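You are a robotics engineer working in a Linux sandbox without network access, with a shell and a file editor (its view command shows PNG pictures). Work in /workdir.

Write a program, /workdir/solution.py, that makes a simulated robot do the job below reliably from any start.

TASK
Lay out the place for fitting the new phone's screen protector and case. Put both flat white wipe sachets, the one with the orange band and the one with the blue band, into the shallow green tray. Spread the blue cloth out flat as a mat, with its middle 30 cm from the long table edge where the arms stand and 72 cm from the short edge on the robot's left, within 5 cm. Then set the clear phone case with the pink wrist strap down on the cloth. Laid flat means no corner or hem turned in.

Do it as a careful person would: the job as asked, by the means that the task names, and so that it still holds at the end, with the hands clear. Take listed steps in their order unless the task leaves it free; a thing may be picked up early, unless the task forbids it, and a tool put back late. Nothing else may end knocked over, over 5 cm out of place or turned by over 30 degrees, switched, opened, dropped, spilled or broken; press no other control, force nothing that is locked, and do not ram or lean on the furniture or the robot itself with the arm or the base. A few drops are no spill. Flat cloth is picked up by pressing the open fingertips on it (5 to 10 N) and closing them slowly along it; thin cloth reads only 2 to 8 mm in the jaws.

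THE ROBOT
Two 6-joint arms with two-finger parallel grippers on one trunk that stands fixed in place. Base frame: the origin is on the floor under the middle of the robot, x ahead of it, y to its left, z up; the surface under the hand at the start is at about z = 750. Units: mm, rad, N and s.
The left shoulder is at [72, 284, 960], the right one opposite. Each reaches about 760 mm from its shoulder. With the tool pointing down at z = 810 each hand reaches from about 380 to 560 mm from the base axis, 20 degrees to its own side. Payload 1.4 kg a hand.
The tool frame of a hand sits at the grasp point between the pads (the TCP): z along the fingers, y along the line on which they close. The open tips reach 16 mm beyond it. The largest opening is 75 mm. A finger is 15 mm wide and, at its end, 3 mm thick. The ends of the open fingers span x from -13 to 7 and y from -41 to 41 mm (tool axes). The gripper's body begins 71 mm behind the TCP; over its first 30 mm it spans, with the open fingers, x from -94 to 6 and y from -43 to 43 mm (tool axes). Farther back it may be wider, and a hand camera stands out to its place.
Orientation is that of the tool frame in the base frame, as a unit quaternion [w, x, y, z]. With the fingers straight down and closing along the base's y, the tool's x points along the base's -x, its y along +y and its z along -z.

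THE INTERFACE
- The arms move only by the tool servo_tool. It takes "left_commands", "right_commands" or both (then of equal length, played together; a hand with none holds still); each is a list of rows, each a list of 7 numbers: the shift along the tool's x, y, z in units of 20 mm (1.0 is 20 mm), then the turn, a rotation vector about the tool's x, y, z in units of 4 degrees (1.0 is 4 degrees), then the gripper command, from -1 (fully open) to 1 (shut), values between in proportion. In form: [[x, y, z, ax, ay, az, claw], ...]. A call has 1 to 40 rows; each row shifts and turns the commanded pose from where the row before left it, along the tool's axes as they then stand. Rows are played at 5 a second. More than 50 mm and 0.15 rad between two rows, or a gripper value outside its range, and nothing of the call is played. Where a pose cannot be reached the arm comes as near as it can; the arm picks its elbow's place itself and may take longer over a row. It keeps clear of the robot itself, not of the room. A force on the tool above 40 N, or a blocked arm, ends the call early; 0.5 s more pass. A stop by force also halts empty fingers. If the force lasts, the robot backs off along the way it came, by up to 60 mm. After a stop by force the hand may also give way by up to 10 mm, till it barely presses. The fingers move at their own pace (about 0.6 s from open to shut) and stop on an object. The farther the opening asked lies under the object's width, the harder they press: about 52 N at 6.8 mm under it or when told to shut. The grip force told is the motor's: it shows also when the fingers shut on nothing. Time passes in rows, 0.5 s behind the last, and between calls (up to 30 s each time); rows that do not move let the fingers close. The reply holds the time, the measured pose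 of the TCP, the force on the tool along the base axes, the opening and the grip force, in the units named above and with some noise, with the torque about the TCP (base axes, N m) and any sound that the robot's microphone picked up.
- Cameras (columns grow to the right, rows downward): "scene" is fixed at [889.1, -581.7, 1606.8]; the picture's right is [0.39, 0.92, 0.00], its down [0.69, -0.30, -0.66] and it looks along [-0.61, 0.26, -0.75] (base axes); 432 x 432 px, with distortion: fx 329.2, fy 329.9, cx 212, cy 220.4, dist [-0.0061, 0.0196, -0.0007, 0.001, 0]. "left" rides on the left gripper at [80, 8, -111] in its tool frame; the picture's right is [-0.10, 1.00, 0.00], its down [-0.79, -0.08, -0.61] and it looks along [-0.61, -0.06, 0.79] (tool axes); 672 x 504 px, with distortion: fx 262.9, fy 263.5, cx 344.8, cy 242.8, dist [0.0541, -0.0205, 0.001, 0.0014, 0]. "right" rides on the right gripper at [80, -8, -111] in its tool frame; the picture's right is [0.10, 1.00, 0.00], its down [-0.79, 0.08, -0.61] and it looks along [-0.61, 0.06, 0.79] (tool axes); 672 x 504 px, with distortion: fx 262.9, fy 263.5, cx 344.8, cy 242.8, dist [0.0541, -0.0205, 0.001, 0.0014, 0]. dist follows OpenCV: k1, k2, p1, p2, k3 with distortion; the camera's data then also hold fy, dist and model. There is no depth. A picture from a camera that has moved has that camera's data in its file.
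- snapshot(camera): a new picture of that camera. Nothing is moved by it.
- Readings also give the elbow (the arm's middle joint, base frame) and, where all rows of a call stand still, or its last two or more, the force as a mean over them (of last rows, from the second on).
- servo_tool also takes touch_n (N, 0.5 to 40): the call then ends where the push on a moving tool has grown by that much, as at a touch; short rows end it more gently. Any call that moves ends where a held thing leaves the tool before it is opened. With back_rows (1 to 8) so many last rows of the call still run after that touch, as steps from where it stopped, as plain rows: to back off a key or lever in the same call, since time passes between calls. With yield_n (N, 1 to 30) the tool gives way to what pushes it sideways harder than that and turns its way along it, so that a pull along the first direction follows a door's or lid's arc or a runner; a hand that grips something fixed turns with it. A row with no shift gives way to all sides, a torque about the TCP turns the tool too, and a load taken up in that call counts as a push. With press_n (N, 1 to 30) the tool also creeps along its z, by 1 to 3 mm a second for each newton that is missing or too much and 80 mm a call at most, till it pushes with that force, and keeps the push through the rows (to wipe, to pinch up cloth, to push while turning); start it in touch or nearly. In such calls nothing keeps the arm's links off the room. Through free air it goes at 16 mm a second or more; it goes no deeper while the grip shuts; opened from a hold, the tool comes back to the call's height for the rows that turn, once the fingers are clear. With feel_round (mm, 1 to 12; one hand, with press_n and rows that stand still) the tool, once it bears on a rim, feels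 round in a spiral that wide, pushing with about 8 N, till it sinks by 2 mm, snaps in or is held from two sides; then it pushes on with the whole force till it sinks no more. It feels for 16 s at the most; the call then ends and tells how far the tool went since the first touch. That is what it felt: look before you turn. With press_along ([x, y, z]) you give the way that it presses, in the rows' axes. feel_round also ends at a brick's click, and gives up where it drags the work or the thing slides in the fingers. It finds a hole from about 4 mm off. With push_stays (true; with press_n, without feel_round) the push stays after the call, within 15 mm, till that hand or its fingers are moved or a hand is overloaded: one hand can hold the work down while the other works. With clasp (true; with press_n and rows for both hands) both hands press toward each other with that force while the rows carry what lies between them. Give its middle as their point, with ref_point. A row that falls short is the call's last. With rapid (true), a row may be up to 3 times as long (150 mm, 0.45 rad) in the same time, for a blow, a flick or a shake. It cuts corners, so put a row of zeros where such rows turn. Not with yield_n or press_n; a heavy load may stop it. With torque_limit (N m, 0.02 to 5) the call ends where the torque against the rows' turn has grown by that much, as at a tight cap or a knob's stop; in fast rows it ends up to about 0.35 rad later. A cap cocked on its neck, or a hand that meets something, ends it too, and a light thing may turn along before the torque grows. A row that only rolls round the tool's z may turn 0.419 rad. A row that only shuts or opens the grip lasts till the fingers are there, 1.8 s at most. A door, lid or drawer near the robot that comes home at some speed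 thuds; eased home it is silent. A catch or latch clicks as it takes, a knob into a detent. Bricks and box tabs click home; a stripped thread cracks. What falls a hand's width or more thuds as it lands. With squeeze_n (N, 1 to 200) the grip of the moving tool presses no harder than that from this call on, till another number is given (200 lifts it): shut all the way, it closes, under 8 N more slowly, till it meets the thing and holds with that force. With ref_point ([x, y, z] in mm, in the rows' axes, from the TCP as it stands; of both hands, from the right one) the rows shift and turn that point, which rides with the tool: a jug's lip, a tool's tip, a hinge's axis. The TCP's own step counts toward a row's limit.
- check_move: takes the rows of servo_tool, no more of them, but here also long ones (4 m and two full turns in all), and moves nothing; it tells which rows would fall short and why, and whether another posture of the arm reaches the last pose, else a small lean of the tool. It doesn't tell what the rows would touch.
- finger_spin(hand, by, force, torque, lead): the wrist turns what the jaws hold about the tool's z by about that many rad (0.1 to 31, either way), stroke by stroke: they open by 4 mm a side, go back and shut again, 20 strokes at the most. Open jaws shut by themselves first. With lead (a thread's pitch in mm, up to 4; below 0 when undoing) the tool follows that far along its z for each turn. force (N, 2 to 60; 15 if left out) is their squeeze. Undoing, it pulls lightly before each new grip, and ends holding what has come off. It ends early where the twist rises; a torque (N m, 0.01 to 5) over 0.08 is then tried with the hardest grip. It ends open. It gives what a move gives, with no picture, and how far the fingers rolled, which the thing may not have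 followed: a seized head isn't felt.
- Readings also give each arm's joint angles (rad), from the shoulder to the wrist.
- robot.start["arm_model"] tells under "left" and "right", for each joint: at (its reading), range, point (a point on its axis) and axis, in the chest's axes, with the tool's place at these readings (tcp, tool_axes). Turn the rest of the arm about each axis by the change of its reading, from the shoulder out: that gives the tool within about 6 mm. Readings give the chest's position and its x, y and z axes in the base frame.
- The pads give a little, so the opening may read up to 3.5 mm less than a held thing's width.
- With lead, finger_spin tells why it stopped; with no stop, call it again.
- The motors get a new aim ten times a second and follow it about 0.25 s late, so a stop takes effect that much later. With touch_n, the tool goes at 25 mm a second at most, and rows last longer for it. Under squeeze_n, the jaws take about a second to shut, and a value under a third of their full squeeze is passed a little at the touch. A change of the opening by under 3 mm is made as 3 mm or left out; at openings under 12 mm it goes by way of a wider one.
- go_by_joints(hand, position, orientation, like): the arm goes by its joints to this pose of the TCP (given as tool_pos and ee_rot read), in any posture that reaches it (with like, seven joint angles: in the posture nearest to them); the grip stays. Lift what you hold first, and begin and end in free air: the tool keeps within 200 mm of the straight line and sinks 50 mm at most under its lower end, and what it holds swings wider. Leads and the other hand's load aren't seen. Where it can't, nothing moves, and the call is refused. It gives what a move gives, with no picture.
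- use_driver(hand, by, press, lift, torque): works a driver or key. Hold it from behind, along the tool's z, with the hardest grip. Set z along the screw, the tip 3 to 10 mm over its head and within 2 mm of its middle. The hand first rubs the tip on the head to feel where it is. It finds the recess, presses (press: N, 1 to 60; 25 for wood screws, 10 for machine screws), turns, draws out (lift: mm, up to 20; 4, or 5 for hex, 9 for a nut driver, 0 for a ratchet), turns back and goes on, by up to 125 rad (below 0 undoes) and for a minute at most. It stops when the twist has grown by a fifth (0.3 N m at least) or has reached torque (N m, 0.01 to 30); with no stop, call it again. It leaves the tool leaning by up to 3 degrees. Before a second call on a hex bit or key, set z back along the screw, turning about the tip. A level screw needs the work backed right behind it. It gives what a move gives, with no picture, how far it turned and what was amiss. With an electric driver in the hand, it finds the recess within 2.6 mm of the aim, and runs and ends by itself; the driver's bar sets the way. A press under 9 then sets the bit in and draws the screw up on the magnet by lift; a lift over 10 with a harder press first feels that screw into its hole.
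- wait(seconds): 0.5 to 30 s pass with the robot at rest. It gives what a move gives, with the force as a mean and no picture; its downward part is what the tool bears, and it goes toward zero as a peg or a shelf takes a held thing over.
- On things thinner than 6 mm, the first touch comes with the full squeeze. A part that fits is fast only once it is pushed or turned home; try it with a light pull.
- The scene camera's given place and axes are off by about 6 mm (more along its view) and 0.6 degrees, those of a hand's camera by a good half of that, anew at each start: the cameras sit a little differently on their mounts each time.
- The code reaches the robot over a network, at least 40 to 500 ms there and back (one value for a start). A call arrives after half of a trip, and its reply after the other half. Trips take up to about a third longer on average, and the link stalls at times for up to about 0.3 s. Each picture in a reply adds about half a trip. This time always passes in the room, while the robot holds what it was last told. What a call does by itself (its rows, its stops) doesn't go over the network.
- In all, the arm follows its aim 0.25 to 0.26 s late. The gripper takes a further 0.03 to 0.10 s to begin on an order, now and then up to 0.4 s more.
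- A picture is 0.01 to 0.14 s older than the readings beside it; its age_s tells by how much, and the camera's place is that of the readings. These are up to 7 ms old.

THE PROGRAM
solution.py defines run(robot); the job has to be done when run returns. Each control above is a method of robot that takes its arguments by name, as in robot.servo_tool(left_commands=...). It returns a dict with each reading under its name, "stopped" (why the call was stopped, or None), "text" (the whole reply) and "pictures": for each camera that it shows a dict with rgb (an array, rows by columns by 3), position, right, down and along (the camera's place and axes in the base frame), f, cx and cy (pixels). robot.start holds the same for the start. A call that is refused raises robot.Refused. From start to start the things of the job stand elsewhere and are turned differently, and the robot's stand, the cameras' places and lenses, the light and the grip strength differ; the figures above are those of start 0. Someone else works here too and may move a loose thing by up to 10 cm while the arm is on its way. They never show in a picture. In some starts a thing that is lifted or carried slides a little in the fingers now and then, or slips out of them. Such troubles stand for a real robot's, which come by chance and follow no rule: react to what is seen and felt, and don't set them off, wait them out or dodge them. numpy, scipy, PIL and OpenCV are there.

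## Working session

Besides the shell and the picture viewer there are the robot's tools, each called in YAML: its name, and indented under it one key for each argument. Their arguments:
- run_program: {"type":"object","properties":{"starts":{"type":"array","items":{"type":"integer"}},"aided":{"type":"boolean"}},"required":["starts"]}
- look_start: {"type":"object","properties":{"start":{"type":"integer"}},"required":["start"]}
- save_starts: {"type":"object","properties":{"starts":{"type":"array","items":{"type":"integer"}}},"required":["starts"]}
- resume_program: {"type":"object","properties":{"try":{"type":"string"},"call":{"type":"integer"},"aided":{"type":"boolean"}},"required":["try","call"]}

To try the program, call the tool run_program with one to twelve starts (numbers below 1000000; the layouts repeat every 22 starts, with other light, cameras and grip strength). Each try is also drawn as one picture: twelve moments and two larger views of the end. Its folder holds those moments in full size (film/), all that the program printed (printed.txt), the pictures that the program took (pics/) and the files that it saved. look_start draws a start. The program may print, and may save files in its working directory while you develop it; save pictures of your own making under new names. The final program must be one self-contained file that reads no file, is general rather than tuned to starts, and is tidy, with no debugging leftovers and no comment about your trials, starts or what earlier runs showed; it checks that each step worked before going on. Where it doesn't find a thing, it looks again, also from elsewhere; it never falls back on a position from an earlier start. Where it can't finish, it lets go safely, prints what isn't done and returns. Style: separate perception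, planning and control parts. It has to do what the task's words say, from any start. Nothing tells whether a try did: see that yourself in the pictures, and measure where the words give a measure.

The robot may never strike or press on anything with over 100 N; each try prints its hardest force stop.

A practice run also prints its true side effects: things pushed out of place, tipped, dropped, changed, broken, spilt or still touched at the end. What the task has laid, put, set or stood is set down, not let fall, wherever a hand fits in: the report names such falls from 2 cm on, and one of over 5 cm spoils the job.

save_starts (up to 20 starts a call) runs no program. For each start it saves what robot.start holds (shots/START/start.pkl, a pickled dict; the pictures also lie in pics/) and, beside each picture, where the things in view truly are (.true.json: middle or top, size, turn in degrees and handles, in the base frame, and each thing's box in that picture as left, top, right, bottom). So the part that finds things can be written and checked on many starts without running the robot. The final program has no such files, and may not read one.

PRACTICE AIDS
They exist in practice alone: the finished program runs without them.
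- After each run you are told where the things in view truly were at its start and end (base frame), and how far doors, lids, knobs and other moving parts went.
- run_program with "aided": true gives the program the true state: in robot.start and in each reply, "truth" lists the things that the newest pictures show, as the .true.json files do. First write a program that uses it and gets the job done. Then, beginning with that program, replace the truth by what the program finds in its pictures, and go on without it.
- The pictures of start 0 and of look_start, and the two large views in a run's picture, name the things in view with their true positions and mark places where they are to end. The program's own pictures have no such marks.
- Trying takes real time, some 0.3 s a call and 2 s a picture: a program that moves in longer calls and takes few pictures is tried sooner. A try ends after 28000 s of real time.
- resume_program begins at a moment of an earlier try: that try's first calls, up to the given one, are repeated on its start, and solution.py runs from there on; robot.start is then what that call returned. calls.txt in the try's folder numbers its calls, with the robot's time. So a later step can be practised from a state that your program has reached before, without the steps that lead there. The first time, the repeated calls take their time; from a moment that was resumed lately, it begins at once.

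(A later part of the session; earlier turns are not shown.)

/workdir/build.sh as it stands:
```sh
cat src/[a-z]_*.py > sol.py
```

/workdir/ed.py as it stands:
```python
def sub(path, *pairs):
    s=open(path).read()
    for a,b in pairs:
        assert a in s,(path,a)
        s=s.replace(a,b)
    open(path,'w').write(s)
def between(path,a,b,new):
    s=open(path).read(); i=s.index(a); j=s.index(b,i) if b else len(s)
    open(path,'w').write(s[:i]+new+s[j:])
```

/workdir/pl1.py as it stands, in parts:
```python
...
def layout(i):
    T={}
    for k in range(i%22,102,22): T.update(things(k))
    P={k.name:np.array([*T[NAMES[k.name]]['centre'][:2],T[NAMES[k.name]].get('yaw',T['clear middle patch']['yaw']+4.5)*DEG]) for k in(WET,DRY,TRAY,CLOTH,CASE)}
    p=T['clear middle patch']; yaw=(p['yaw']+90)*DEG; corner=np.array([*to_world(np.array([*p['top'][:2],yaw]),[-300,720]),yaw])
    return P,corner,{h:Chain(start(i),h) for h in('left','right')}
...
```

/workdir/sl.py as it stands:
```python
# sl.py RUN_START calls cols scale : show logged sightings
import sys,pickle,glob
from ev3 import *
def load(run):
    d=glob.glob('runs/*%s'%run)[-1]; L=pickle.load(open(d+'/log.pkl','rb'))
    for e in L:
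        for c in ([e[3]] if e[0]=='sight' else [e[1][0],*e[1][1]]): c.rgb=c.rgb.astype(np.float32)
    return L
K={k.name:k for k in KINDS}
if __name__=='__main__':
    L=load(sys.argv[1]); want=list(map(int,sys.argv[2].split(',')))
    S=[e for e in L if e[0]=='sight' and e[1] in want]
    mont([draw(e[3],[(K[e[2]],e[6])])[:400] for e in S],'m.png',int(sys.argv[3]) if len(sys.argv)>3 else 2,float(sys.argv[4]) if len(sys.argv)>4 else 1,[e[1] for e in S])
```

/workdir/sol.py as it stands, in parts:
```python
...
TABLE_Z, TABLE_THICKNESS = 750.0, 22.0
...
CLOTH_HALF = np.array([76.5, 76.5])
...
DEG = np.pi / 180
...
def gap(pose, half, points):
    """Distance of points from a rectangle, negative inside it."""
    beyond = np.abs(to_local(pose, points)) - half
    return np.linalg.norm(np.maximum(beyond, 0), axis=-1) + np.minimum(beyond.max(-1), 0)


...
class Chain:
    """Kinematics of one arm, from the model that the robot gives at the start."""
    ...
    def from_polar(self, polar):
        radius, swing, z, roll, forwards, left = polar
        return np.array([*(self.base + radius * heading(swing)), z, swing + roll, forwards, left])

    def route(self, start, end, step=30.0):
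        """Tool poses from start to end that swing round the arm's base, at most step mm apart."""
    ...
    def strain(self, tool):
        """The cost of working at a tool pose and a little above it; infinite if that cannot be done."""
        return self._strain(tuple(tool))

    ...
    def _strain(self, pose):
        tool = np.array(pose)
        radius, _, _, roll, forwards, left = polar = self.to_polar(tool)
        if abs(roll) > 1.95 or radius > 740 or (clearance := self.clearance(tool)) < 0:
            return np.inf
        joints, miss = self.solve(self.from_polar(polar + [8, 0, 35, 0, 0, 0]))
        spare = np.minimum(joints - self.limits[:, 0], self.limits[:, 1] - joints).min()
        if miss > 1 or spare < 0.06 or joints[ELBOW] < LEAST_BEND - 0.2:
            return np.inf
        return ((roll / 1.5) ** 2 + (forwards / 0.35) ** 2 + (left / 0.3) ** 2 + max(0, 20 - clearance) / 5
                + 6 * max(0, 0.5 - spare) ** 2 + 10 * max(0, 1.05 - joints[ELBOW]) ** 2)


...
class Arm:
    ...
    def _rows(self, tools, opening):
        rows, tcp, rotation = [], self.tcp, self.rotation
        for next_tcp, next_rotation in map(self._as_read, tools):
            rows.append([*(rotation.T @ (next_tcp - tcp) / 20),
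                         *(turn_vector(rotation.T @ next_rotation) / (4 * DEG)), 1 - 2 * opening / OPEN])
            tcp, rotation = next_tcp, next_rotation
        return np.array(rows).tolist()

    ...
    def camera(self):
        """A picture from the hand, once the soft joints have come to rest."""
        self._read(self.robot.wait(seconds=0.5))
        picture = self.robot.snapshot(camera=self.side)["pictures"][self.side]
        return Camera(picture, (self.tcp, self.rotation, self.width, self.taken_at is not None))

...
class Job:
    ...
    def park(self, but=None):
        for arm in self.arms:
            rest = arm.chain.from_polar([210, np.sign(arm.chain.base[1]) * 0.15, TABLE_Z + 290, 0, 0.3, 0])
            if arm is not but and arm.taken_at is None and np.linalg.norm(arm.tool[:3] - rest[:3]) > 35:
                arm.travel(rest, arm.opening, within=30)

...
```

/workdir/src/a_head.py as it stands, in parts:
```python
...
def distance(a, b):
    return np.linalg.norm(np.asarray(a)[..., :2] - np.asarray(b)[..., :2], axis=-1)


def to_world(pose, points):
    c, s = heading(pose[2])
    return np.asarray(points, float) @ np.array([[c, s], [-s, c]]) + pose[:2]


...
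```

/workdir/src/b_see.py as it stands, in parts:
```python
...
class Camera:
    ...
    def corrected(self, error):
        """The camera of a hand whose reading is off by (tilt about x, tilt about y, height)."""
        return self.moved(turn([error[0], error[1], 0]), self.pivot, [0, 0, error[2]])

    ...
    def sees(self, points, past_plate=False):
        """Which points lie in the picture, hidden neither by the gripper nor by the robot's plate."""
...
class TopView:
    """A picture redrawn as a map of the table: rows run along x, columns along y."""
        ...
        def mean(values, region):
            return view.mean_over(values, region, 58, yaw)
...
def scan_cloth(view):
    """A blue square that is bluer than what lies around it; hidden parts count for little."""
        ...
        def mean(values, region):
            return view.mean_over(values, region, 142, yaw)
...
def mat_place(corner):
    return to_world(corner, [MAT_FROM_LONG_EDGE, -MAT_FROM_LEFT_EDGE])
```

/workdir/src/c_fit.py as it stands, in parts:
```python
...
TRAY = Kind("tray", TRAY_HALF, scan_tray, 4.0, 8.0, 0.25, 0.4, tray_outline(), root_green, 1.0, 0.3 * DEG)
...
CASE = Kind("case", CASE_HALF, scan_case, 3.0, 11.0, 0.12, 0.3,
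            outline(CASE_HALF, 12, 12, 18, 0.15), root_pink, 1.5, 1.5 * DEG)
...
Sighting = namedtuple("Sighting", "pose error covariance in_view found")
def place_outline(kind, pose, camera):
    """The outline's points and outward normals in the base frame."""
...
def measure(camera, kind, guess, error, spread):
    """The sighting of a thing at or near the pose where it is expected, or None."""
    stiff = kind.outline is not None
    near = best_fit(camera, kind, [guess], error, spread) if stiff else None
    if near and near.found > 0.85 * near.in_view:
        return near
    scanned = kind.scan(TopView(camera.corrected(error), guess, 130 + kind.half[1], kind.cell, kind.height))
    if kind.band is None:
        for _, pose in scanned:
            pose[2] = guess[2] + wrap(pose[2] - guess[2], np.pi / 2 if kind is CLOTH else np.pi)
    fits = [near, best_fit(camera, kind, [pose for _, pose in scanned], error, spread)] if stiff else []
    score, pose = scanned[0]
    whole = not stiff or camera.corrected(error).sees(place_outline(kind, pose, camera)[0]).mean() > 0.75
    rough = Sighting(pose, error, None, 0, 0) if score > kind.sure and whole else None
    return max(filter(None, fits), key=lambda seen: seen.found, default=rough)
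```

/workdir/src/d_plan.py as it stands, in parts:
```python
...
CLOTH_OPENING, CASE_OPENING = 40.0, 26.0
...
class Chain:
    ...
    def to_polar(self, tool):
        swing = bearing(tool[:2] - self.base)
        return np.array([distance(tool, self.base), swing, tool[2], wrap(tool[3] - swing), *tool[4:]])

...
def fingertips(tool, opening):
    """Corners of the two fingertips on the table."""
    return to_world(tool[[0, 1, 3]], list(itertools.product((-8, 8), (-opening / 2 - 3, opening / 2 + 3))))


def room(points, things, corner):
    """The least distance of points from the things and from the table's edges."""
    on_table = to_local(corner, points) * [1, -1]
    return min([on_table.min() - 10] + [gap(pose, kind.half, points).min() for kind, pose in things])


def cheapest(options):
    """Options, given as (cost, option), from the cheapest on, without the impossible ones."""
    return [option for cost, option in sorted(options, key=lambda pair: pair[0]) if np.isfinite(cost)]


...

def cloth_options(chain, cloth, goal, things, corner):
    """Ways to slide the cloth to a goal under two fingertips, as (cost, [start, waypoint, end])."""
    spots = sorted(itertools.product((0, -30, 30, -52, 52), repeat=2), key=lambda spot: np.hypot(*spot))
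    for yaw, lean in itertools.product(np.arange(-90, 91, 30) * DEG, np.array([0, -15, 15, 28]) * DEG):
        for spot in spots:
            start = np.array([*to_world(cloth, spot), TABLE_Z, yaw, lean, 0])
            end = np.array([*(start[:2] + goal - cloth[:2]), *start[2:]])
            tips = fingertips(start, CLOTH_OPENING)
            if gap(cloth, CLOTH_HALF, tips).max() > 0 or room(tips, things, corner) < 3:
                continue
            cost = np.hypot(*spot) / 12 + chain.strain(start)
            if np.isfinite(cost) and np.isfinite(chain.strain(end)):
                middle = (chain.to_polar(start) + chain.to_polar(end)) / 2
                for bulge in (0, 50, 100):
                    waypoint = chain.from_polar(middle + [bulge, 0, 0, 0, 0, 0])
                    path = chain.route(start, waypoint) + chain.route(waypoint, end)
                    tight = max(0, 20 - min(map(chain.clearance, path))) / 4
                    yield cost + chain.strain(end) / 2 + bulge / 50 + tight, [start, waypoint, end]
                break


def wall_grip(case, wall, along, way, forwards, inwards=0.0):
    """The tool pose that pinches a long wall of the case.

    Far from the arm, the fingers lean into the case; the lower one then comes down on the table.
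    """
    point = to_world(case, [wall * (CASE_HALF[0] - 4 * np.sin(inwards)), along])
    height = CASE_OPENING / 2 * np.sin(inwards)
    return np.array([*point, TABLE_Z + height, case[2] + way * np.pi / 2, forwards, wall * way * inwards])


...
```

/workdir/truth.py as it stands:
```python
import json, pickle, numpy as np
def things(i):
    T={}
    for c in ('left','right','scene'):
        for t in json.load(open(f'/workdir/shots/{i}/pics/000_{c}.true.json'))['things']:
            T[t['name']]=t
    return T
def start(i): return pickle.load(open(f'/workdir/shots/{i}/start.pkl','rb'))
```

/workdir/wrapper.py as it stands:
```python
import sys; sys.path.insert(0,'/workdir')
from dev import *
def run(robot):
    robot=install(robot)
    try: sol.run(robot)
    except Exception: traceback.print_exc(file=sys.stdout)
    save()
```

```bash
cd /workdir && cat > cs.py <<'E'
import sys,glob
from sl import *
for run in sys.argv[1:]:
    L=load(run)
    for e in L:
        if e[0]=='sight' and e[2]=='cloth':
            cam,guess,err=e[3],e[4],e[5]
            v=TopView(cam.corrected(err),guess,130+76.5,4.0,1.0)
            f=scan_cloth(v)
            sh=v.seen[gap(f[0][1],CLOTH_HALF,v.xy)<0].mean()
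            print(run,e[1],'guess',guess[:2].round(),'share %.2f'%sh,*['%.2f (%.0f %.0f %.0f)'%(s,p[0],p[1],p[2]/DEG) for s,p in f[:2]])
E
python cs.py 024_start53 024_start0 024_start4 024_start101 024_start92 024_start43; cat lay.py | head -30
```

```text
024_start53 87 guess [ 154. -282.] share 0.14 0.42 (136 -288 45) 0.27 (168 -328 35)
024_start53 101 guess [ 136. -288.] share 0.14 0.43 (137 -295 50) 0.26 (169 -335 30)
024_start53 108 guess [ 137. -295.] share 0.07 0.26 (134 -294 50) 0.22 (270 -330 0)
024_start53 116 guess [ 154. -282.] share 0.15 0.45 (136 -284 45) 0.28 (172 -244 55)
024_start53 130 guess [ 136. -284.] share 0.18 0.47 (137 -283 45) 0.32 (173 -247 50)
024_start53 134 guess [ 137. -283.] share 0.10 0.32 (134 -290 50) 0.25 (266 -258 0)
024_start53 142 guess [ 186. -242.] share 0.24 0.53 (136 -280 45) 0.33 (172 -316 45)
024_start53 148 guess [ 136. -280.] share 0.12 0.40 (133 -291 45) 0.26 (165 -331 30)
024_start53 165 guess [ 133. -291.] share 0.17 0.45 (138 -286 45) 0.31 (170 -246 55)
024_start53 169 guess [ 138. -286.] share 0.11 0.36 (132 -292 50) 0.25 (164 -252 50)
024_start0 90 guess [ 178. -262.] share 0.38 0.65 (176 -252 45) 0.36 (256 -264 0)
024_start0 94 guess [ 176. -252.] share 0.14 0.39 (173 -251 45) 0.35 (281 -263 0)
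024_start0 103 guess [ 178. -262.] share 0.43 0.70 (176 -252 45) 0.37 (216 -284 50)
024_start0 107 guess [ 176. -252.] share 0.22 0.52 (173 -251 45) 0.33 (213 -283 50)
024_start0 111 guess [ 173. -251.] share 0.16 0.43 (174 -254 45) 0.33 (230 -294 55)
024_start0 126 guess [ 163. -478.] share 0.83 0.84 (165 -477 45) 0.41 (201 -513 45)
024_start0 130 guess [ 165. -477.] share 0.74 0.79 (162 -475 45) 0.40 (202 -507 55)
024_start0 157 guess [ 162. -475.] share 0.77 0.76 (168 -478 45) 0.37 (204 -514 45)
024_start0 166 guess [ 168. -478.] share 0.88 0.77 (169 -476 45) 0.37 (137 -436 40)
024_start0 172 guess [ 169. -476.] share 0.88 0.76 (167 -475 45) 0.38 (135 -435 40)
024_start4 81 guess [ 210. -218.] share 0.80 0.86 (216 -220 45) 0.40 (252 -256 45)
024_start4 85 guess [ 216. -220.] share 0.73 0.79 (217 -223 45) 0.43 (181 -187 45)
024_start4 100 guess [ 197. -452.] share 0.80 0.78 (203 -450 40) 0.45 (235 -490 40)
024_start4 104 guess [ 203. -450.] share 0.78 0.74 (204 -449 40) 0.39 (232 -493 30)
024_start4 116 guess [ 193. -460.] share 0.82 0.78 (199 -455 35) 0.37 (175 -411 30)
024_start4 120 guess [ 199. -455.] share 0.74 0.73 (200 -453 30) 0.35 (176 -409 30)
024_start4 124 guess [ 200. -453.] share 0.74 0.75 (198 -452 30) 0.37 (174 -408 30)
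024_start4 149 guess [ 198. -452.] share 0.78 0.73 (199 -454 35) 0.34 (243 -430 25)
024_start4 158 guess [ 199. -454.] share 0.95 0.73 (205 -465 35) 0.38 (233 -517 30)
024_start4 166 guess [ 205. -465.] share 0.94 0.72 (202 -463 35) 0.39 (234 -515 30)
024_start101 83 guess [ 238. -318.] share 0.79 0.82 (248 -324 50) 0.43 (208 -292 50)
024_start101 87 guess [ 248. -324.] share 0.77 0.73 (245 -323 50) 0.38 (201 -291 55)
024_start101 103 guess [ 217. -540.] share 0.93 0.87 (218 -539 50) 0.44 (178 -507 50)
024_start101 107 guess [ 218. -539.] share 0.80 0.81 (216 -541 50) 0.48 (184 -501 40)
024_start101 134 guess [ 216. -541.] share 0.75 0.75 (217 -536 50) 0.45 (193 -580 80)
024_start101 145 guess [ 217. -536.] share 1.00 0.83 (223 -542 50) 0.38 (183 -506 50)
024_start101 151 guess [ 223. -542.] share 1.00 0.83 (220 -541 50) 0.41 (180 -505 50)
024_start92 79 guess [ 206. -214.] share 0.77 0.85 (212 -216 45) 0.40 (248 -252 45)
024_start92 83 guess [ 212. -216.] share 0.73 0.83 (213 -215 45) 0.45 (177 -179 45)
024_start92 98 guess [ 201. -440.] share 0.84 0.87 (207 -443 40) 0.46 (239 -483 40)
024_start92 102 guess [ 207. -443.] share 0.74 0.83 (204 -441 40) 0.44 (240 -477 45)
024_start92 115 guess [ 194. -452.] share 0.73 0.81 (195 -455 40) 0.43 (231 -491 45)
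024_start92 119 guess [ 195. -455.] share 0.73 0.81 (197 -453 40) 0.38 (229 -493 40)
024_start92 145 guess [ 197. -453.] share 0.79 0.77 (194 -448 40) 0.34 (234 -416 40)
024_start92 154 guess [ 194. -448.] share 0.91 0.76 (200 -454 40) 0.42 (228 -498 30)
024_start92 162 guess [ 200. -454.] share 0.90 0.77 (197 -453 40) 0.41 (225 -501 30)
024_start43 76 guess [ 186. -322.] share 0.56 0.74 (180 -316 50) 0.41 (236 -296 0)
024_start43 80 guess [ 180. -316.] share 0.50 0.70 (177 -315 50) 0.38 (233 -295 0)
024_start43 95 guess [ 157. -556.] share 0.90 0.88 (163 -555 35) 0.44 (135 -511 30)
024_start43 100 guess [ 163. -555.] share 0.77 0.82 (164 -553 35) 0.57 (136 -509 30)
024_start43 126 guess [ 164. -553.] share 0.80 0.78 (166 -556 35) 0.42 (122 -584 30)
024_start43 135 guess [ 166. -556.] share 1.00 0.87 (167 -558 35) 0.40 (139 -514 35)
024_start43 141 guess [ 167. -558.] share 1.00 0.87 (165 -557 35) 0.41 (137 -513 30)
from truth import *
import numpy as np
def f(t): 
    c=t.get('centre',t.get('top')); return '%4d %4d %4d'%(c[0],c[1],t.get('yaw',0))
for i in range(14,22):
    T={}
    for k in range(i,102,22): T.update(things(k))
    print('%2d'%i,' | '.join(f(T[n]) if n in T else '' for n in('wet wipe sachet','dry wipe sachet','fitting tray','microfibre cloth','clear middle patch','clear phone case','new phone')))
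T={}
for k in range(1,102,22): T.update(things(k))
for n,t in T.items(): print(n,{k:v for k,v in t.items() if k not in('name','box')})
```

```bash
cd /workdir && cat > solution.py <<'E'
import sys; sys.path.insert(0,'/workdir')
from sol import *
import re
def run(robot):
    sys.stdout=open('out.txt','w',buffering=1)
    job=Job(robot); job.park(); arm=job.arms[1]; ch=arm.chain
    for swing in (0,-35,35):
      for lean in (-35,-25,-15,0):
        for roll in (0,40,-40,80,-80):
            out=[]
            for h in (0,40,75):
                rs=np.arange(240,85,-5.)
                tools=[ch.from_polar([r,swing*DEG,TABLE_Z+h,roll*DEG,lean*DEG,0]) for r in rs]
                pre=ch.route(arm.tool,tools[0],120.)[:-1]
                t=robot.check_move(right_commands=arm._rows(pre+tools,40))['text']
                m=re.search(r'fall short: row ([\d, ]+)\(row \d+: ([^;]*)',t)
                bad={int(x)-1-len(pre) for x in m.group(1).replace(',',' ').split()} if m else set()
                ok=[int(r) for i,r in enumerate(rs) if i not in bad]
                mine=[int(r) for r,tl in zip(rs,tools) if np.isfinite(ch.strain(tl))] if h==0 else []
                out.append('h%d %s %s%s'%(h,(min(ok),max(ok)) if ok else None,m.group(2)[-12:] if m else '',' mine %s'%((min(mine),max(mine)),) if mine else ''))
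            print(swing,lean,roll,' | '.join(out))
E
echo ok
```

```text
ok
```

run_program:
  starts: [53]

```text
start 53: the program ran to its end; ended at 43 s after 182 calls; force stops 0; side effects: none; picture: runs/025_start53/film.png
truly, at the start (base frame, mm): dry wipe sachet middle [218.0, -38.0, 751.0], turned 118.0 degrees; fitting tray middle [445.0, -37.0, 756.0], turned 130.0 degrees; wet wipe sachet middle [293.0, -126.0, 751.0], turned -41.0 degrees; microfibre cloth middle [142.0, -287.0, 751.0], its own corners [[135.0, -180.0, 751.0], [39.0, -292.0, 751.0], [148.0, -390.0, 751.0], [244.0, -278.0, 751.0]], 100% lying open; clear middle patch top [127.0, -509.0, 750.0], turned -135.0 degrees; clear phone case middle [605.0, -133.0, 758.0], turned -178.0 degrees; new phone middle [465.0, -429.0, 755.0], turned -135.0 degrees; felt squeegee middle [371.0, -633.0, 753.0], turned -123.0 degrees; wrist strap middle [563.0, -276.0, 754.0]; strap collar middle [604.0, -240.0, 756.0], turned to -0.8 degrees (shut -95.0, open 95.0); screen protector middle [594.0, -93.0, 751.0], turned 145.0 degrees; backing film middle [597.0, -95.0, 751.0], turned 145.0 degrees; paper sleeve middle [603.0, -81.0, 752.0]
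truly, at the end (base frame, mm): dry wipe sachet middle [218.0, -38.0, 751.0], turned 118.0 degrees; fitting tray middle [445.0, -37.0, 756.0], turned 130.0 degrees; wet wipe sachet middle [293.0, -126.0, 751.0], turned -41.0 degrees; microfibre cloth middle [142.0, -287.0, 751.0], its own corners [[135.0, -180.0, 751.0], [39.0, -292.0, 751.0], [148.0, -390.0, 751.0], [244.0, -278.0, 751.0]], 100% lying open; clear middle patch top [127.0, -509.0, 750.0], turned -135.0 degrees; clear phone case middle [605.0, -133.0, 758.0], turned -178.0 degrees; new phone middle [465.0, -429.0, 755.0], turned -135.0 degrees; wrist strap middle [563.0, -276.0, 754.0]; felt squeegee middle [371.0, -633.0, 753.0], turned -123.0 degrees
truly, parts that move: strap collar turns from -95 (shut) to 95 (open) degrees: -0.8 at the start, -0.8 to -0.8 on the way, -0.8 at the end
```

```bash
cd /workdir && cp wrapper.py solution.py && cat runs/025_start53/out.txt
```

```text
0 -35 0 h0 (90, 240)  mine (90, 240) | h40 (115, 240) robot's body | h75 (115, 240) robot's body
0 -35 40 h0 (125, 240) robot's body mine (125, 240) | h40 (140, 240) robot's body | h75 (140, 240) robot's body
0 -35 -40 h0 (125, 240) robot's body mine (125, 240) | h40 (140, 240) robot's body | h75 (140, 240) robot's body
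0 -35 80 h0 (160, 240) robot's body mine (160, 240) | h40 (160, 240) robot's body | h75 (155, 240) robot's body
0 -35 -80 h0 (160, 240) robot's body mine (160, 240) | h40 (160, 240) robot's body | h75 (155, 240) robot's body
0 -25 0 h0 (95, 240) robot's body mine (95, 240) | h40 (115, 240) robot's body | h75 (115, 240) robot's body
0 -25 40 h0 (130, 240) robot's body mine (130, 240) | h40 (140, 240) robot's body | h75 (140, 240) robot's body
0 -25 -40 h0 (130, 240) robot's body mine (130, 240) | h40 (140, 240) robot's body | h75 (140, 240) robot's body
0 -25 80 h0 (165, 240) robot's body mine (165, 240) | h40 (165, 240) robot's body | h75 (150, 240) robot's body
0 -25 -80 h0 (165, 240) robot's body mine (165, 240) | h40 (165, 240) robot's body | h75 (150, 240) robot's body
0 -15 0 h0 (105, 240) robot's body mine (120, 240) | h40 (130, 240) robot's body | h75 (135, 240) robot's body
0 -15 40 h0 (140, 240) robot's body mine (140, 240) | h40 (140, 240) robot's body | h75 (140, 240) robot's body
0 -15 -40 h0 (140, 240) robot's body mine (140, 240) | h40 (140, 240) robot's body | h75 (140, 240) robot's body
0 -15 80 h0 (165, 240) robot's body mine (165, 240) | h40 (165, 240) robot's body | h75 (150, 240) robot's body
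0 -15 -80 h0 (165, 240) robot's body mine (165, 240) | h40 (165, 240) robot's body | h75 (150, 240) robot's body
0 0 0 h0 (150, 240) robot's body mine (185, 240) | h40 (165, 240) robot's body | h75 (175, 240) robot's body
0 0 40 h0 (155, 240) robot's body mine (180, 240) | h40 (150, 240) robot's body | h75 (145, 240) robot's body
0 0 -40 h0 (150, 240) robot's body mine (180, 240) | h40 (150, 240) robot's body | h75 (145, 240) robot's body
0 0 80 h0 (170, 240) robot's body mine (170, 240) | h40 (170, 240) robot's body | h75 (155, 240) robot's body
0 0 -80 h0 (170, 240) robot's body mine (170, 240) | h40 (165, 240) robot's body | h75 (155, 240) robot's body
-35 -35 0 h0 (145, 240) robot's body mine (120, 240) | h40 (165, 240) robot's body | h75 (165, 240) robot's body
-35 -35 40 h0 (110, 240) robot's body mine (110, 240) | h40 (145, 240) robot's body | h75 (145, 240) robot's body
-35 -35 -40 h0 (175, 240) robot's body mine (155, 240) | h40 (185, 240) robot's body | h75 (180, 240) robot's body
-35 -35 80 h0 (160, 240) robot's body mine (160, 240) | h40 (170, 240) robot's body | h75 (170, 240) robot's body
-35 -35 -80 h0 (220, 240) robot's body mine (205, 240) | h40 (220, 240) robot's body | h75 (210, 240) robot's body
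-35 -25 0 h0 (150, 240) robot's body mine (130, 240) | h40 (165, 240) robot's body | h75 (165, 240) robot's body
-35 -25 40 h0 (125, 240) robot's body mine (120, 240) | h40 (145, 240) robot's body | h75 (145, 240) robot's body
-35 -25 -40 h0 (190, 240) robot's body mine (170, 240) | h40 (190, 240) robot's body | h75 (185, 240) robot's body
-35 -25 80 h0 (165, 240) robot's body mine (165, 240) | h40 (170, 240) robot's body | h75 (175, 240) robot's body
-35 -25 -80 h0 (220, 240) robot's body mine (215, 240) | h40 (220, 240) robot's body | h75 (205, 240) robot's body
-35 -15 0 h0 (160, 240) robot's body mine (140, 240) | h40 (165, 240) robot's body | h75 (170, 240) robot's body
-35 -15 40 h0 (135, 240) robot's body mine (135, 240) | h40 (145, 240) robot's body | h75 (145, 240) robot's body
-35 -15 -40 h0 (195, 240) robot's body mine (185, 240) | h40 (195, 240) robot's body | h75 (185, 240) robot's body
-35 -15 80 h0 (175, 240) robot's body mine (175, 240) | h40 (175, 240) robot's body | h75 (170, 240) robot's body
-35 -15 -80 h0 (220, 240) robot's body mine (205, 240) | h40 (220, 240) robot's body | h75 (205, 240) robot's body
-35 0 0 h0 (170, 240) robot's body mine (225, 240) | h40 (170, 240) robot's body | h75 (175, 240) robot's body
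-35 0 40 h0 (150, 240) robot's body mine (225, 240) | h40 (145, 240) robot's body | h75 (145, 240) robot's body
-35 0 -40 h0 (205, 240) robot's body mine (205, 240) | h40 (205, 240) robot's body | h75 (190, 240) robot's body
-35 0 80 h0 (190, 240) robot's body mine (190, 240) | h40 (190, 240) robot's body | h75 (180, 240) robot's body
-35 0 -80 h0 (220, 240) robot's body mine (195, 240) | h40 (210, 240) robot's body | h75 (200, 240) robot's body
35 -35 0 h0 (145, 240) robot's body mine (145, 240) | h40 (165, 240) robot's body | h75 (165, 240) robot's body
35 -35 40 h0 (195, 240) robot's body mine (190, 240) | h40 (195, 240) robot's body | h75 (180, 240) robot's body
35 -35 -40 h0 (110, 240) robot's body mine (110, 240) | h40 (145, 240) robot's body | h75 (145, 240) robot's body
35 -35 80 h0 None robot's body mine (235, 240) | h40 None robot's body | h75 None robot's body
35 -35 -80 h0 (160, 240) robot's body mine (160, 240) | h40 (170, 240) robot's body | h75 (170, 240) robot's body
35 -25 0 h0 (155, 240) robot's body mine (155, 240) | h40 (165, 240) robot's body | h75 (165, 240) robot's body
35 -25 40 h0 (195, 240) robot's body mine (195, 240) | h40 (195, 240) robot's body | h75 (185, 240) robot's body
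35 -25 -40 h0 (125, 240) robot's body mine (120, 240) | h40 (145, 240) robot's body | h75 (145, 240) robot's body
35 -25 80 h0 None robot's body mine (230, 240) | h40 None robot's body | h75 None robot's body
35 -25 -80 h0 (165, 240) robot's body mine (165, 240) | h40 (170, 240) robot's body | h75 (175, 240) robot's body
35 -15 0 h0 (165, 240) robot's body mine (165, 240) | h40 (165, 240) robot's body | h75 (165, 240) robot's body
35 -15 40 h0 (200, 240) robot's body mine (200, 240) | h40 (200, 240) robot's body | h75 (185, 240) robot's body
35 -15 -40 h0 (135, 240) robot's body mine (135, 240) | h40 (145, 240) robot's body | h75 (145, 240) robot's body
35 -15 80 h0 None robot's body mine (240, 240) | h40 None robot's body | h75 (220, 240) robot's body
35 -15 -80 h0 (175, 240) robot's body mine (175, 240) | h40 (175, 240) robot's body | h75 (170, 240) robot's body
35 0 0 h0 (185, 240) robot's body mine (225, 240) | h40 (180, 240) robot's body | h75 (175, 240) robot's body
35 0 40 h0 (205, 240) robot's body mine (205, 240) | h40 (205, 240) robot's body | h75 (190, 240) robot's body
35 0 -40 h0 (160, 240) robot's body mine (225, 240) | h40 (145, 240) robot's body | h75 (145, 240) robot's body
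35 0 80 h0 None robot's body mine (230, 240) | h40 (240, 240) robot's body | h75 (200, 240) robot's body
35 0 -80 h0 (190, 240) robot's body mine (215, 240) | h40 (190, 240) robot's body | h75 (175, 240) robot's body
```

```bash
cd /workdir && cat > cmpb.py <<'E'
import re,pickle,sys
from sol import *
st=pickle.load(open('shots/53/start.pkl','rb')); ch=Chain(st,'right')
d=[]
for l in open('runs/025_start53/out.txt'):
    sw,le,ro=map(int,l.split()[:3])
    m=[int(x) if x else 245 for x in re.findall(r'h\d+ (?:\((\d+),|None)',l)]
    rs=np.arange(240,85,-5.)
    ok=[r for r in rs if np.isfinite(ch.strain(ch.from_polar([r,sw*DEG,TABLE_Z,ro*DEG,le*DEG,0])))]
    cl=min(ch.clearance(ch.from_polar([max(m),sw*DEG,TABLE_Z+h,ro*DEG,le*DEG,0])) for h in (0,40,75))
    print(sw,le,ro,max(m),min(ok,default=245),'cl %.0f'%cl,'<<<' if min(ok,default=245)<max(m) else '')
E
python - <<'E'
from ed import *
sub('src/d_plan.py',("""        if abs(roll) > 1.95 or radius > 740 or (clearance := self.clearance(tool)) < 0:
            return np.inf
""","""        if abs(roll) > 1.95 or radius > 740:
            return np.inf
        clearance = min(self.clearance(tool + [0, 0, rise, 0, 0, 0]) for rise in (0, 40, 75))
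        if clearance < 0:
            return np.inf
"""))
E
sh build.sh; python cmpb.py | paste - - -
```

```text
0 -35 0 115 110.0 cl 7 <<<	0 -35 40 140 135.0 cl 6 <<<	0 -35 -40 140 135.0 cl 6 <<<
0 -35 80 160 160.0 cl 2 	0 -35 -80 160 160.0 cl 2 	0 -25 0 115 110.0 cl 7 <<<
0 -25 40 140 135.0 cl 6 <<<	0 -25 -40 140 135.0 cl 6 <<<	0 -25 80 165 165.0 cl 5 
0 -25 -80 165 165.0 cl 5 	0 -15 0 135 120.0 cl 9 <<<	0 -15 40 140 140.0 cl 3 
0 -15 -40 140 140.0 cl 3 	0 -15 80 165 165.0 cl 2 	0 -15 -80 165 165.0 cl 2 
0 0 0 175 185.0 cl -6 	0 0 40 155 180.0 cl -6 	0 0 -40 150 180.0 cl -6 
0 0 80 170 170.0 cl 3 	0 0 -80 170 170.0 cl 3 	-35 -35 0 165 160.0 cl 5 <<<
-35 -35 40 145 140.0 cl 7 <<<	-35 -35 -40 185 185.0 cl 4 	-35 -35 80 170 170.0 cl 2 
-35 -35 -80 220 205.0 cl 15 <<<	-35 -25 0 165 160.0 cl 5 <<<	-35 -25 40 145 140.0 cl 7 <<<
-35 -25 -40 190 185.0 cl 8 <<<	-35 -25 80 175 170.0 cl 6 <<<	-35 -25 -80 220 215.0 cl 8 <<<
-35 -15 0 170 160.0 cl 9 <<<	-35 -15 40 145 140.0 cl 7 <<<	-35 -15 -40 195 185.0 cl 7 <<<
-35 -15 80 175 175.0 cl 3 	-35 -15 -80 220 205.0 cl 14 <<<	-35 0 0 175 225.0 cl -6 
-35 0 40 150 225.0 cl -6 	-35 0 -40 205 205.0 cl 1 	-35 0 80 190 190.0 cl 0 
-35 0 -80 220 195.0 cl 20 <<<	35 -35 0 165 165.0 cl 4 	35 -35 40 195 190.0 cl 7 <<<
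35 -35 -40 145 140.0 cl 7 <<<	35 -35 80 245 245 cl -1 	35 -35 -80 170 170.0 cl 2 
35 -25 0 165 165.0 cl 4 	35 -25 40 195 195.0 cl 3 	35 -25 -40 145 140.0 cl 7 <<<
35 -25 80 245 245 cl 1 	35 -25 -80 175 170.0 cl 6 <<<	35 -15 0 165 165.0 cl 2 
35 -15 40 200 200.0 cl 3 	35 -15 -40 145 140.0 cl 7 <<<	35 -15 80 245 240.0 cl 5 <<<
35 -15 -80 175 175.0 cl 3 	35 0 0 185 225.0 cl -6 	35 0 40 205 205.0 cl 1 
35 0 -40 160 225.0 cl -6 	35 0 80 245 230.0 cl 13 <<<	35 0 -80 190 215.0 cl -6 
```

```bash
cd /workdir && python - <<'E'
from ed import *
sub('src/d_plan.py',("        if clearance < 0:","        if clearance < 6:"))
between('src/d_plan.py','def cloth_options','def wall_grip','''def cloth_options(chain, cloth, goal, things, corner):
    """Ways to slide the cloth to a goal under two fingertips, as (cost, [start, waypoint, end])."""
    spots = list(itertools.product((0, -30, 30, -52, 52), repeat=2))
    for yaw, lean in itertools.product(np.arange(-90, 91, 30) * DEG, np.array([-28, -15, 0, 15, 28]) * DEG):
        slides = []
        for spot in spots:
            start = np.array([*to_world(cloth, spot), TABLE_Z, yaw, lean, 0])
            end = np.array([*(start[:2] + goal - cloth[:2]), *start[2:]])
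            tips = fingertips(start, CLOTH_OPENING)
            if gap(cloth, CLOTH_HALF, tips).max() <= 0 and room(tips, things, corner) >= 3:
                slides.append((np.hypot(*spot) / 12 + chain.strain(start) + chain.strain(end) / 2, [start, end]))
        for start, end in cheapest(slides)[:2]:
            cost = distance(start, cloth) / 12 + chain.strain(start) + chain.strain(end) / 2
            middle = (chain.to_polar(start) + chain.to_polar(end)) / 2
            for bulge in (0, 50, 100):
                waypoint = chain.from_polar(middle + [bulge, 0, 0, 0, 0, 0])
                path = chain.route(start, waypoint) + chain.route(waypoint, end)
                tight = max(0, 20 - min(map(chain.clearance, path))) / 4
                yield cost + bulge / 50 + tight, [start, waypoint, end]


''')
sub('src/c_fit.py',("""    score, pose = scanned[0]
    whole = not stiff or camera.corrected(error).sees(place_outline(kind, pose, camera)[0]).mean() > 0.75
    rough = Sighting(pose, error, None, 0, 0) if score > kind.sure and whole else None
""","""    score, pose = scanned[0]
    whole = not stiff or camera.corrected(error).sees(place_outline(kind, pose, camera)[0]).mean() > 0.75
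    rough = Sighting(pose, error, None, 0, 0) if score > kind.sure and whole else None
"""))
E
sh build.sh; cat truth.py; cat pl2.py | head -40
```

```text
import json, pickle, numpy as np
def things(i):
    T={}
    for c in ('left','right','scene'):
        for t in json.load(open(f'/workdir/shots/{i}/pics/000_{c}.true.json'))['things']:
            T[t['name']]=t
    return T
def start(i): return pickle.load(open(f'/workdir/shots/{i}/start.pkl','rb'))
from pl1 import *
for i in (0,4,5,7,9,13,21,1,2,10,11,12,18):
    P,corner,C=layout(i); out='%2d'%i; t0=time.time(); mat=mat_place(corner)
    th=[(x,P[x.name]) for x in(TRAY,CASE)]
    c,h,tl=min([(c,h,a) for h in C for c,a in cloth_options(C[h],P['cloth'],mat,th,corner)],key=lambda x:x[0])
    out+=' cloth %s %.1f %s %.1fs'%(h[0],c,' '.join(map(ft,tl)),time.time()-t0); t0=time.time()
    goals=[(0,g) for g in turned_every_way(mat,15)]
    def best(case,goals): return min([(c,h,a) for h in C for c,a in case_options(C[h],case,goals)],key=lambda x:x[0],default=(np.inf,'-',[]))
    c,h,tl=best(P['case'],goals); out+='\n   direct %s %.1f %s'%(h[0],c,' '.join(map(ft,tl)))
    if c>20:
        sp=list(staging_places(C.values(),P['cloth'][:2],goals,[(TRAY,P['tray']),(CLOTH,np.r_[mat,P['cloth'][2]])],corner))
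        c,h,tl=best(P['case'],sp); out+=' relay %s %.1f %s'%(h[0],c,' '.join(map(ft,tl)))
    print(out,'%.1fs'%(time.time()-t0))
```

```bash
cd /workdir && python - <<'E'
from ed import *
sub('src/d_plan.py',("""                slides.append((np.hypot(*spot) / 12 + chain.strain(start) + chain.strain(end) / 2, [start, end]))
        for start, end in cheapest(slides)[:2]:
            cost = distance(start, cloth) / 12 + chain.strain(start) + chain.strain(end) / 2
""","""                cost = np.hypot(*spot) / 12 + chain.strain(start) + chain.strain(end) / 2
                slides.append((cost, (cost, start, end)))
        for cost, start, end in cheapest(slides)[:2]:
"""))
sub('src/c_fit.py',("""    score, pose = scanned[0]
    whole = not stiff or camera.corrected(error).sees(place_outline(kind, pose, camera)[0]).mean() > 0.75
    rough = Sighting(pose, error, None, 0, 0) if score > kind.sure and whole else None
""","""    score, pose = scanned[0]
    if stiff:
        convincing = score > kind.sure and camera.corrected(error).sees(place_outline(kind, pose, camera)[0]).mean() > 0.75
    else:       # one corner that shows where it was expected will do
        score, pose = max(((score + 0.2 * (distance(pose, guess) < 20), pose) for score, pose in scanned), key=lambda pair: pair[0])
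        convincing = score > kind.sure
    rough = Sighting(pose, error, None, 0, 0) if convincing else None
"""))
E
sh build.sh; cat pl1.py; cat > pl4.py <<'E'
from pl1 import *
for i in range(22):
    P,corner,C=layout(i); out='%2d'%i; t0=time.time(); mat=mat_place(corner)
    th=[(x,P[x.name]) for x in(TRAY,CASE)]
    O=sorted([(c,h,a) for h in C for c,a in cloth_options(C[h],P['cloth'],mat,th,corner)],key=lambda x:x[0])
    c,h,tl=O[0]
    print(out,P['cloth'][:2].round(),len(O),'%s %.1f %s cl %.0f %.1fs'%(h[0],c,' '.join(map(ft,tl)),min(C[h].clearance(tl[0]+[0,0,r,0,0,0]) for r in(0,40,75)),time.time()-t0))
E
python pl4.py
```

```text
import sys,time
from ev3 import *
def layout(i):
    T={}
    for k in range(i%22,102,22): T.update(things(k))
    P={k.name:np.array([*T[NAMES[k.name]]['centre'][:2],T[NAMES[k.name]].get('yaw',T['clear middle patch']['yaw']+4.5)*DEG]) for k in(WET,DRY,TRAY,CLOTH,CASE)}
    p=T['clear middle patch']; yaw=(p['yaw']+90)*DEG; corner=np.array([*to_world(np.array([*p['top'][:2],yaw]),[-300,720]),yaw])
    return P,corner,{h:Chain(start(i),h) for h in('left','right')}
def ft(t): return '(%d %d y%d p%d s%d)'%(t[0],t[1],wrap(t[3])/DEG,round(t[4]/DEG),round(t[5]/DEG))
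if __name__=='__main__':
  for i in range(22):
    P,corner,C=layout(i); out='%2d'%i; t0=time.time()
    for k,o in((WET,DRY),(DRY,WET)):
        th=[(x,P[x.name]) for x in(o,TRAY,CLOTH,CASE)]
        opts=[(c,h,a) for h in C for c,a in sachet_options(C[h],P[k.name],P['tray'],[P[o.name]],th,corner)]
        c,h,(a,b)=min(opts,key=lambda x:x[0]); P[k.name]=b[[0,1,3]]
        out+=' | %s %.1f %s cl%d rm%d %s'%(h[0],c,ft(a),C[h].clearance(a),room(fingertips(a,75),th,corner),ft(b))
    print(out,'%.1fs'%(time.time()-t0))
 0 [ 178. -252.] 105 r 5.7 (200 -271 y0 p-28 s0) (232 -372 y0 p-28 s0) (185 -493 y0 p-28 s0) cl 24 1.6s
 1 [304. -52.] 174 r 0.1 (304 -52 y29 p0 s0) (387 -121 y29 p0 s0) (450 -220 y29 p0 s0) cl 38 8.3s
 2 [354.  -2.] 165 r 0.2 (354 -2 y59 p0 s0) (436 -74 y59 p0 s0) (500 -170 y59 p0 s0) cl 115 9.5s
 3 [354. -52.] 162 r 0.1 (354 -52 y29 p0 s0) (436 -122 y30 p0 s0) (500 -220 y29 p0 s0) cl 84 8.8s
 4 [ 213. -216.] 132 r 3.2 (213 -216 y0 p-28 s0) (243 -326 y0 p-28 s0) (198 -438 y0 p-28 s0) cl 34 2.3s
 5 [ 213. -287.] 132 r 3.1 (213 -287 y0 p-28 s0) (241 -388 y0 p-28 s0) (198 -509 y0 p-28 s0) cl 34 2.4s
 6 [354. -52.] 162 r 0.1 (354 -52 y29 p0 s0) (436 -122 y29 p0 s0) (500 -220 y29 p0 s0) cl 84 8.6s
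 7 [ 284. -287.] 180 r 0.1 (284 -287 y0 p0 s0) (302 -392 y0 p0 s0) (269 -509 y0 p0 s0) cl 21 4.2s
 8 [354.  -2.] 165 r 0.2 (354 -2 y59 p0 s0) (436 -74 y59 p0 s0) (500 -170 y59 p0 s0) cl 115 9.6s
 9 [ 142. -287.] 39 r 7.5 (184 -283 y0 p-28 s0) (219 -382 y0 p-28 s0) (169 -505 y0 p-28 s0) cl 16 0.9s
10 [ 354. -102.] 162 r 0.1 (354 -102 y29 p0 s0) (436 -170 y30 p0 s0) (500 -270 y29 p0 s0) cl 84 8.1s
11 [304.  -2.] 189 r 0.1 (304 -2 y29 p0 s0) (387 -74 y29 p0 s0) (450 -170 y29 p0 s0) cl 38 7.6s
12 [354. -52.] 162 r 0.1 (354 -52 y29 p0 s0) (436 -122 y29 p0 s0) (500 -220 y29 p0 s0) cl 84 8.4s
13 [ 249. -322.] 165 r 0.4 (249 -322 y-59 p0 s0) (270 -424 y-59 p0 s0) (232 -544 y-59 p0 s0) cl 21 3.3s
14 [354.  -2.] 165 r 0.2 (354 -2 y59 p0 s0) (436 -74 y59 p0 s0) (500 -170 y59 p0 s0) cl 115 8.7s
15 [354. -52.] 162 r 0.1 (354 -52 y29 p0 s0) (436 -122 y30 p0 s0) (500 -220 y29 p0 s0) cl 84 8.5s
16 [ 178. -252.] 105 r 5.7 (200 -271 y0 p-28 s0) (232 -372 y0 p-28 s0) (185 -493 y0 p-28 s0) cl 24 1.4s
17 [304.  -2.] 189 r 0.1 (304 -2 y29 p0 s0) (387 -74 y29 p0 s0) (450 -170 y29 p0 s0) cl 38 7.5s
18 [ 354. -102.] 162 r 0.1 (354 -102 y29 p0 s0) (436 -170 y29 p0 s0) (500 -270 y29 p0 s0) cl 84 7.3s
19 [354. -52.] 162 r 0.1 (354 -52 y29 p0 s0) (436 -122 y29 p0 s0) (500 -220 y29 p0 s0) cl 84 8.4s
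20 [354. -52.] 162 r 0.1 (354 -52 y29 p0 s0) (436 -122 y29 p0 s0) (500 -220 y29 p0 s0) cl 84 8.7s
21 [ 178. -322.] 93 r 5.7 (197 -299 y0 p-28 s0) (228 -398 y0 p-28 s0) (182 -521 y0 p-28 s0) cl 22 1.6s
```

```bash
cd /workdir && python - <<'E'
from ed import *
between('src/d_plan.py','def cloth_options','def wall_grip','''def cloth_options(chain, cloth, goal, things, corner):
    """Ways to slide the cloth to a goal under two fingertips, as (cost, [start, waypoint, end])."""
    def slides(yaw, lean):
        for spot in sorted(itertools.product((0, -30, 30, -52, 52), repeat=2), key=lambda spot: np.hypot(*spot)):
            start = np.array([*to_world(cloth, spot), TABLE_Z, yaw, lean, 0])
            end = np.array([*(start[:2] + goal - cloth[:2]), *start[2:]])
            tips = fingertips(start, CLOTH_OPENING)
            if gap(cloth, CLOTH_HALF, tips).max() <= 0 and room(tips, things, corner) >= 3:
                if np.isfinite(chain.strain(start)) and np.isfinite(chain.strain(end)):
                    yield np.hypot(*spot) / 12 + chain.strain(start) + chain.strain(end) / 2, start, end
    for yaw, lean in itertools.product(np.arange(-90, 91, 30) * DEG, np.array([-28, -15, 0, 15, 28]) * DEG):
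        for cost, start, end in itertools.islice(slides(yaw, lean), 2):
            middle = (chain.to_polar(start) + chain.to_polar(end)) / 2
            for bulge in (0, 50, 100):
                waypoint = chain.from_polar(middle + [bulge, 0, 0, 0, 0, 0])
                path = chain.route(start, waypoint) + chain.route(waypoint, end)
                tight = max(0, 20 - min(map(chain.clearance, path))) / 4
                yield cost + bulge / 50 + tight, [start, waypoint, end]


''')
E
sh build.sh; python pl4.py | awk 'NR<=10'; python pl1.py
```

```text
 0 [ 178. -252.] 105 r 5.7 (200 -271 y0 p-28 s0) (232 -372 y0 p-28 s0) (185 -493 y0 p-28 s0) cl 24 0.9s
 1 [304. -52.] 174 r 0.1 (304 -52 y29 p0 s0) (387 -121 y29 p0 s0) (450 -220 y29 p0 s0) cl 38 4.0s
 2 [354.  -2.] 165 r 0.2 (354 -2 y59 p0 s0) (436 -74 y59 p0 s0) (500 -170 y59 p0 s0) cl 115 5.3s
 3 [354. -52.] 162 r 0.1 (354 -52 y29 p0 s0) (436 -122 y30 p0 s0) (500 -220 y29 p0 s0) cl 84 4.7s
 4 [ 213. -216.] 132 r 3.2 (213 -216 y0 p-28 s0) (243 -326 y0 p-28 s0) (198 -438 y0 p-28 s0) cl 34 1.5s
 5 [ 213. -287.] 132 r 3.1 (213 -287 y0 p-28 s0) (241 -388 y0 p-28 s0) (198 -509 y0 p-28 s0) cl 34 1.5s
 6 [354. -52.] 162 r 0.1 (354 -52 y29 p0 s0) (436 -122 y29 p0 s0) (500 -220 y29 p0 s0) cl 84 4.7s
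 7 [ 284. -287.] 180 r 0.1 (284 -287 y0 p0 s0) (302 -392 y0 p0 s0) (269 -509 y0 p0 s0) cl 21 2.8s
 8 [354.  -2.] 165 r 0.2 (354 -2 y59 p0 s0) (436 -74 y59 p0 s0) (500 -170 y59 p0 s0) cl 115 4.9s
 9 [ 142. -287.] 39 r 7.5 (184 -283 y0 p-28 s0) (219 -382 y0 p-28 s0) (169 -505 y0 p-28 s0) cl 16 0.4s
 0 | r 0.7 (301 -40 y33 p0 s0) cl36 rm39 (442 -65 y-36 p0 s0) | l 2.4 (372 95 y-29 p22 s0) cl64 rm17 (487 -4 y-36 p22 s0) 0.3s
 1 | l 3.5 (211 84 y-21 p-24 s0) cl19 rm29 (357 272 y-9 p-12 s0) | l 6.7 (198 232 y33 p-24 s0) cl13 rm9 (344 197 y-9 p-12 s0) 0.2s
 2 | l 6.5 (237 114 y-29 p-12 s0) cl16 rm0 (354 424 y-17 p-12 s0) | l 1.6 (243 289 y-15 p-12 s0) cl22 rm14 (377 497 y-17 p-12 s0) 0.1s
 3 | l 0.6 (376 134 y31 p0 s0) cl106 rm67 (294 436 y58 p0 s0) | l 1.0 (253 228 y-1 p-12 s0) cl35 rm33 (359 395 y58 p-12 s0) 0.2s
 4 | l 0.9 (359 0 y-68 p0 s0) cl133 rm53 (473 87 y48 p0 s0) | r 11.2 (330 86 y124 p22 s0) cl95 rm-2 (530 36 y48 p30 s0) 0.4s
 5 | r 0.6 (284 -194 y49 p0 s0) cl35 rm31 (464 -176 y38 p0 s0) | r 5.6 (434 83 y111 p22 s0) cl205 rm14 (511 -235 y38 p22 s0) 0.3s
 6 | l 0.4 (299 78 y-67 p0 s0) cl71 rm37 (310 378 y63 p0 s0) | l 0.6 (273 206 y-29 p0 s0) cl19 rm36 (379 345 y63 p0 s0) 0.3s
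 7 | r 1.2 (358 -164 y-36 p0 s0) cl93 rm15 (457 -108 y-47 p0 s0) | l 7.5 (479 57 y-86 p22 s0) cl250 rm5 (514 -57 y-47 p30 s0) 0.4s
 8 | l 1.3 (339 138 y-20 p0 s0) cl65 rm24 (313 402 y96 p0 s0) | l 1.1 (270 301 y36 p0 s0) cl19 rm15 (388 409 y96 p0 s0) 0.2s
 9 | r 1.5 (293 -126 y49 p0 s0) cl42 rm44 (415 -61 y-49 p0 s0) | r 12.7 (218 -38 y117 p30 s0) cl8 rm1 (474 -12 y-49 p22 s0) 0.2s
10 | l 0.2 (266 138 y-75 p0 s0) cl39 rm14 (378 218 y-11 p0 s0) | l 0.7 (267 245 y-12 p0 s0) cl19 rm40 (393 293 y-11 p0 s0) 0.3s
11 | l 0.4 (256 112 y-101 p0 s0) cl26 rm22 (360 319 y9 p0 s0) | l 1.4 (247 445 y3 p-12 s0) cl31 rm38 (347 394 y9 p-12 s0) 0.2s
12 | l 1.9 (239 182 y4 p-12 s0) cl21 rm17 (411 168 y-78 p-12 s0) | l 1.1 (343 353 y-3 p0 s0) cl69 rm96 (486 183 y-78 p0 s0) 0.3s
13 | r 1.4 (334 -145 y-18 p0 s0) cl60 rm30 (490 -111 y-63 p0 s0) | r 10.5 (346 -37 y132 p22 s0) cl109 rm1 (559 -78 y26 p22 s0) 0.4s
14 | l 0.5 (281 160 y-47 p0 s0) cl30 rm35 (357 382 y24 p0 s0) | l 1.6 (253 444 y-9 p-12 s0) cl33 rm28 (388 313 y24 p-12 s0) 0.2s
15 | l 11.2 (233 28 y30 p-12 s0) cl13 rm-4 (311 420 y85 p-12 s0) | l 0.6 (294 303 y13 p0 s0) cl25 rm29 (386 415 y85 p0 s0) 0.1s
16 | r 1.4 (314 -187 y-38 p0 s0) cl52 rm20 (389 -71 y-44 p0 s0) | l 3.3 (385 121 y-24 p12 s0) cl88 rm4 (442 -16 y-44 p12 s0) 0.3s
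17 | l 1.0 (344 144 y-47 p0 s0) cl90 rm34 (298 264 y-92 p0 s0) | l 4.5 (210 384 y24 p-24 s0) cl18 rm25 (373 261 y-92 p-12 s0) 0.3s
18 | l 0.6 (298 102 y-26 p0 s0) cl30 rm38 (402 199 y6 p0 s0) | l 0.9 (272 274 y-22 p0 s0) cl19 rm38 (411 124 y6 p0 s0) 0.3s
19 | l 0.7 (378 65 y-76 p0 s0) cl151 rm23 (409 310 y-3 p0 s0) | l 0.6 (301 313 y-4 p0 s0) cl30 rm51 (414 385 y-3 p0 s0) 0.3s
20 | l 1.5 (242 124 y-3 p-12 s0) cl24 rm21 (358 277 y-11 p-12 s0) | l 1.3 (256 281 y-13 p-12 s0) cl35 rm29 (373 352 y-11 p-12 s0) 0.4s
21 | r 1.9 (240 -160 y77 p0 s0) cl13 rm34 (427 -144 y-32 p0 s0) | r 4.0 (299 -23 y127 p0 s0) cl39 rm4 (468 -79 y-32 p0 s0) 0.3s
```

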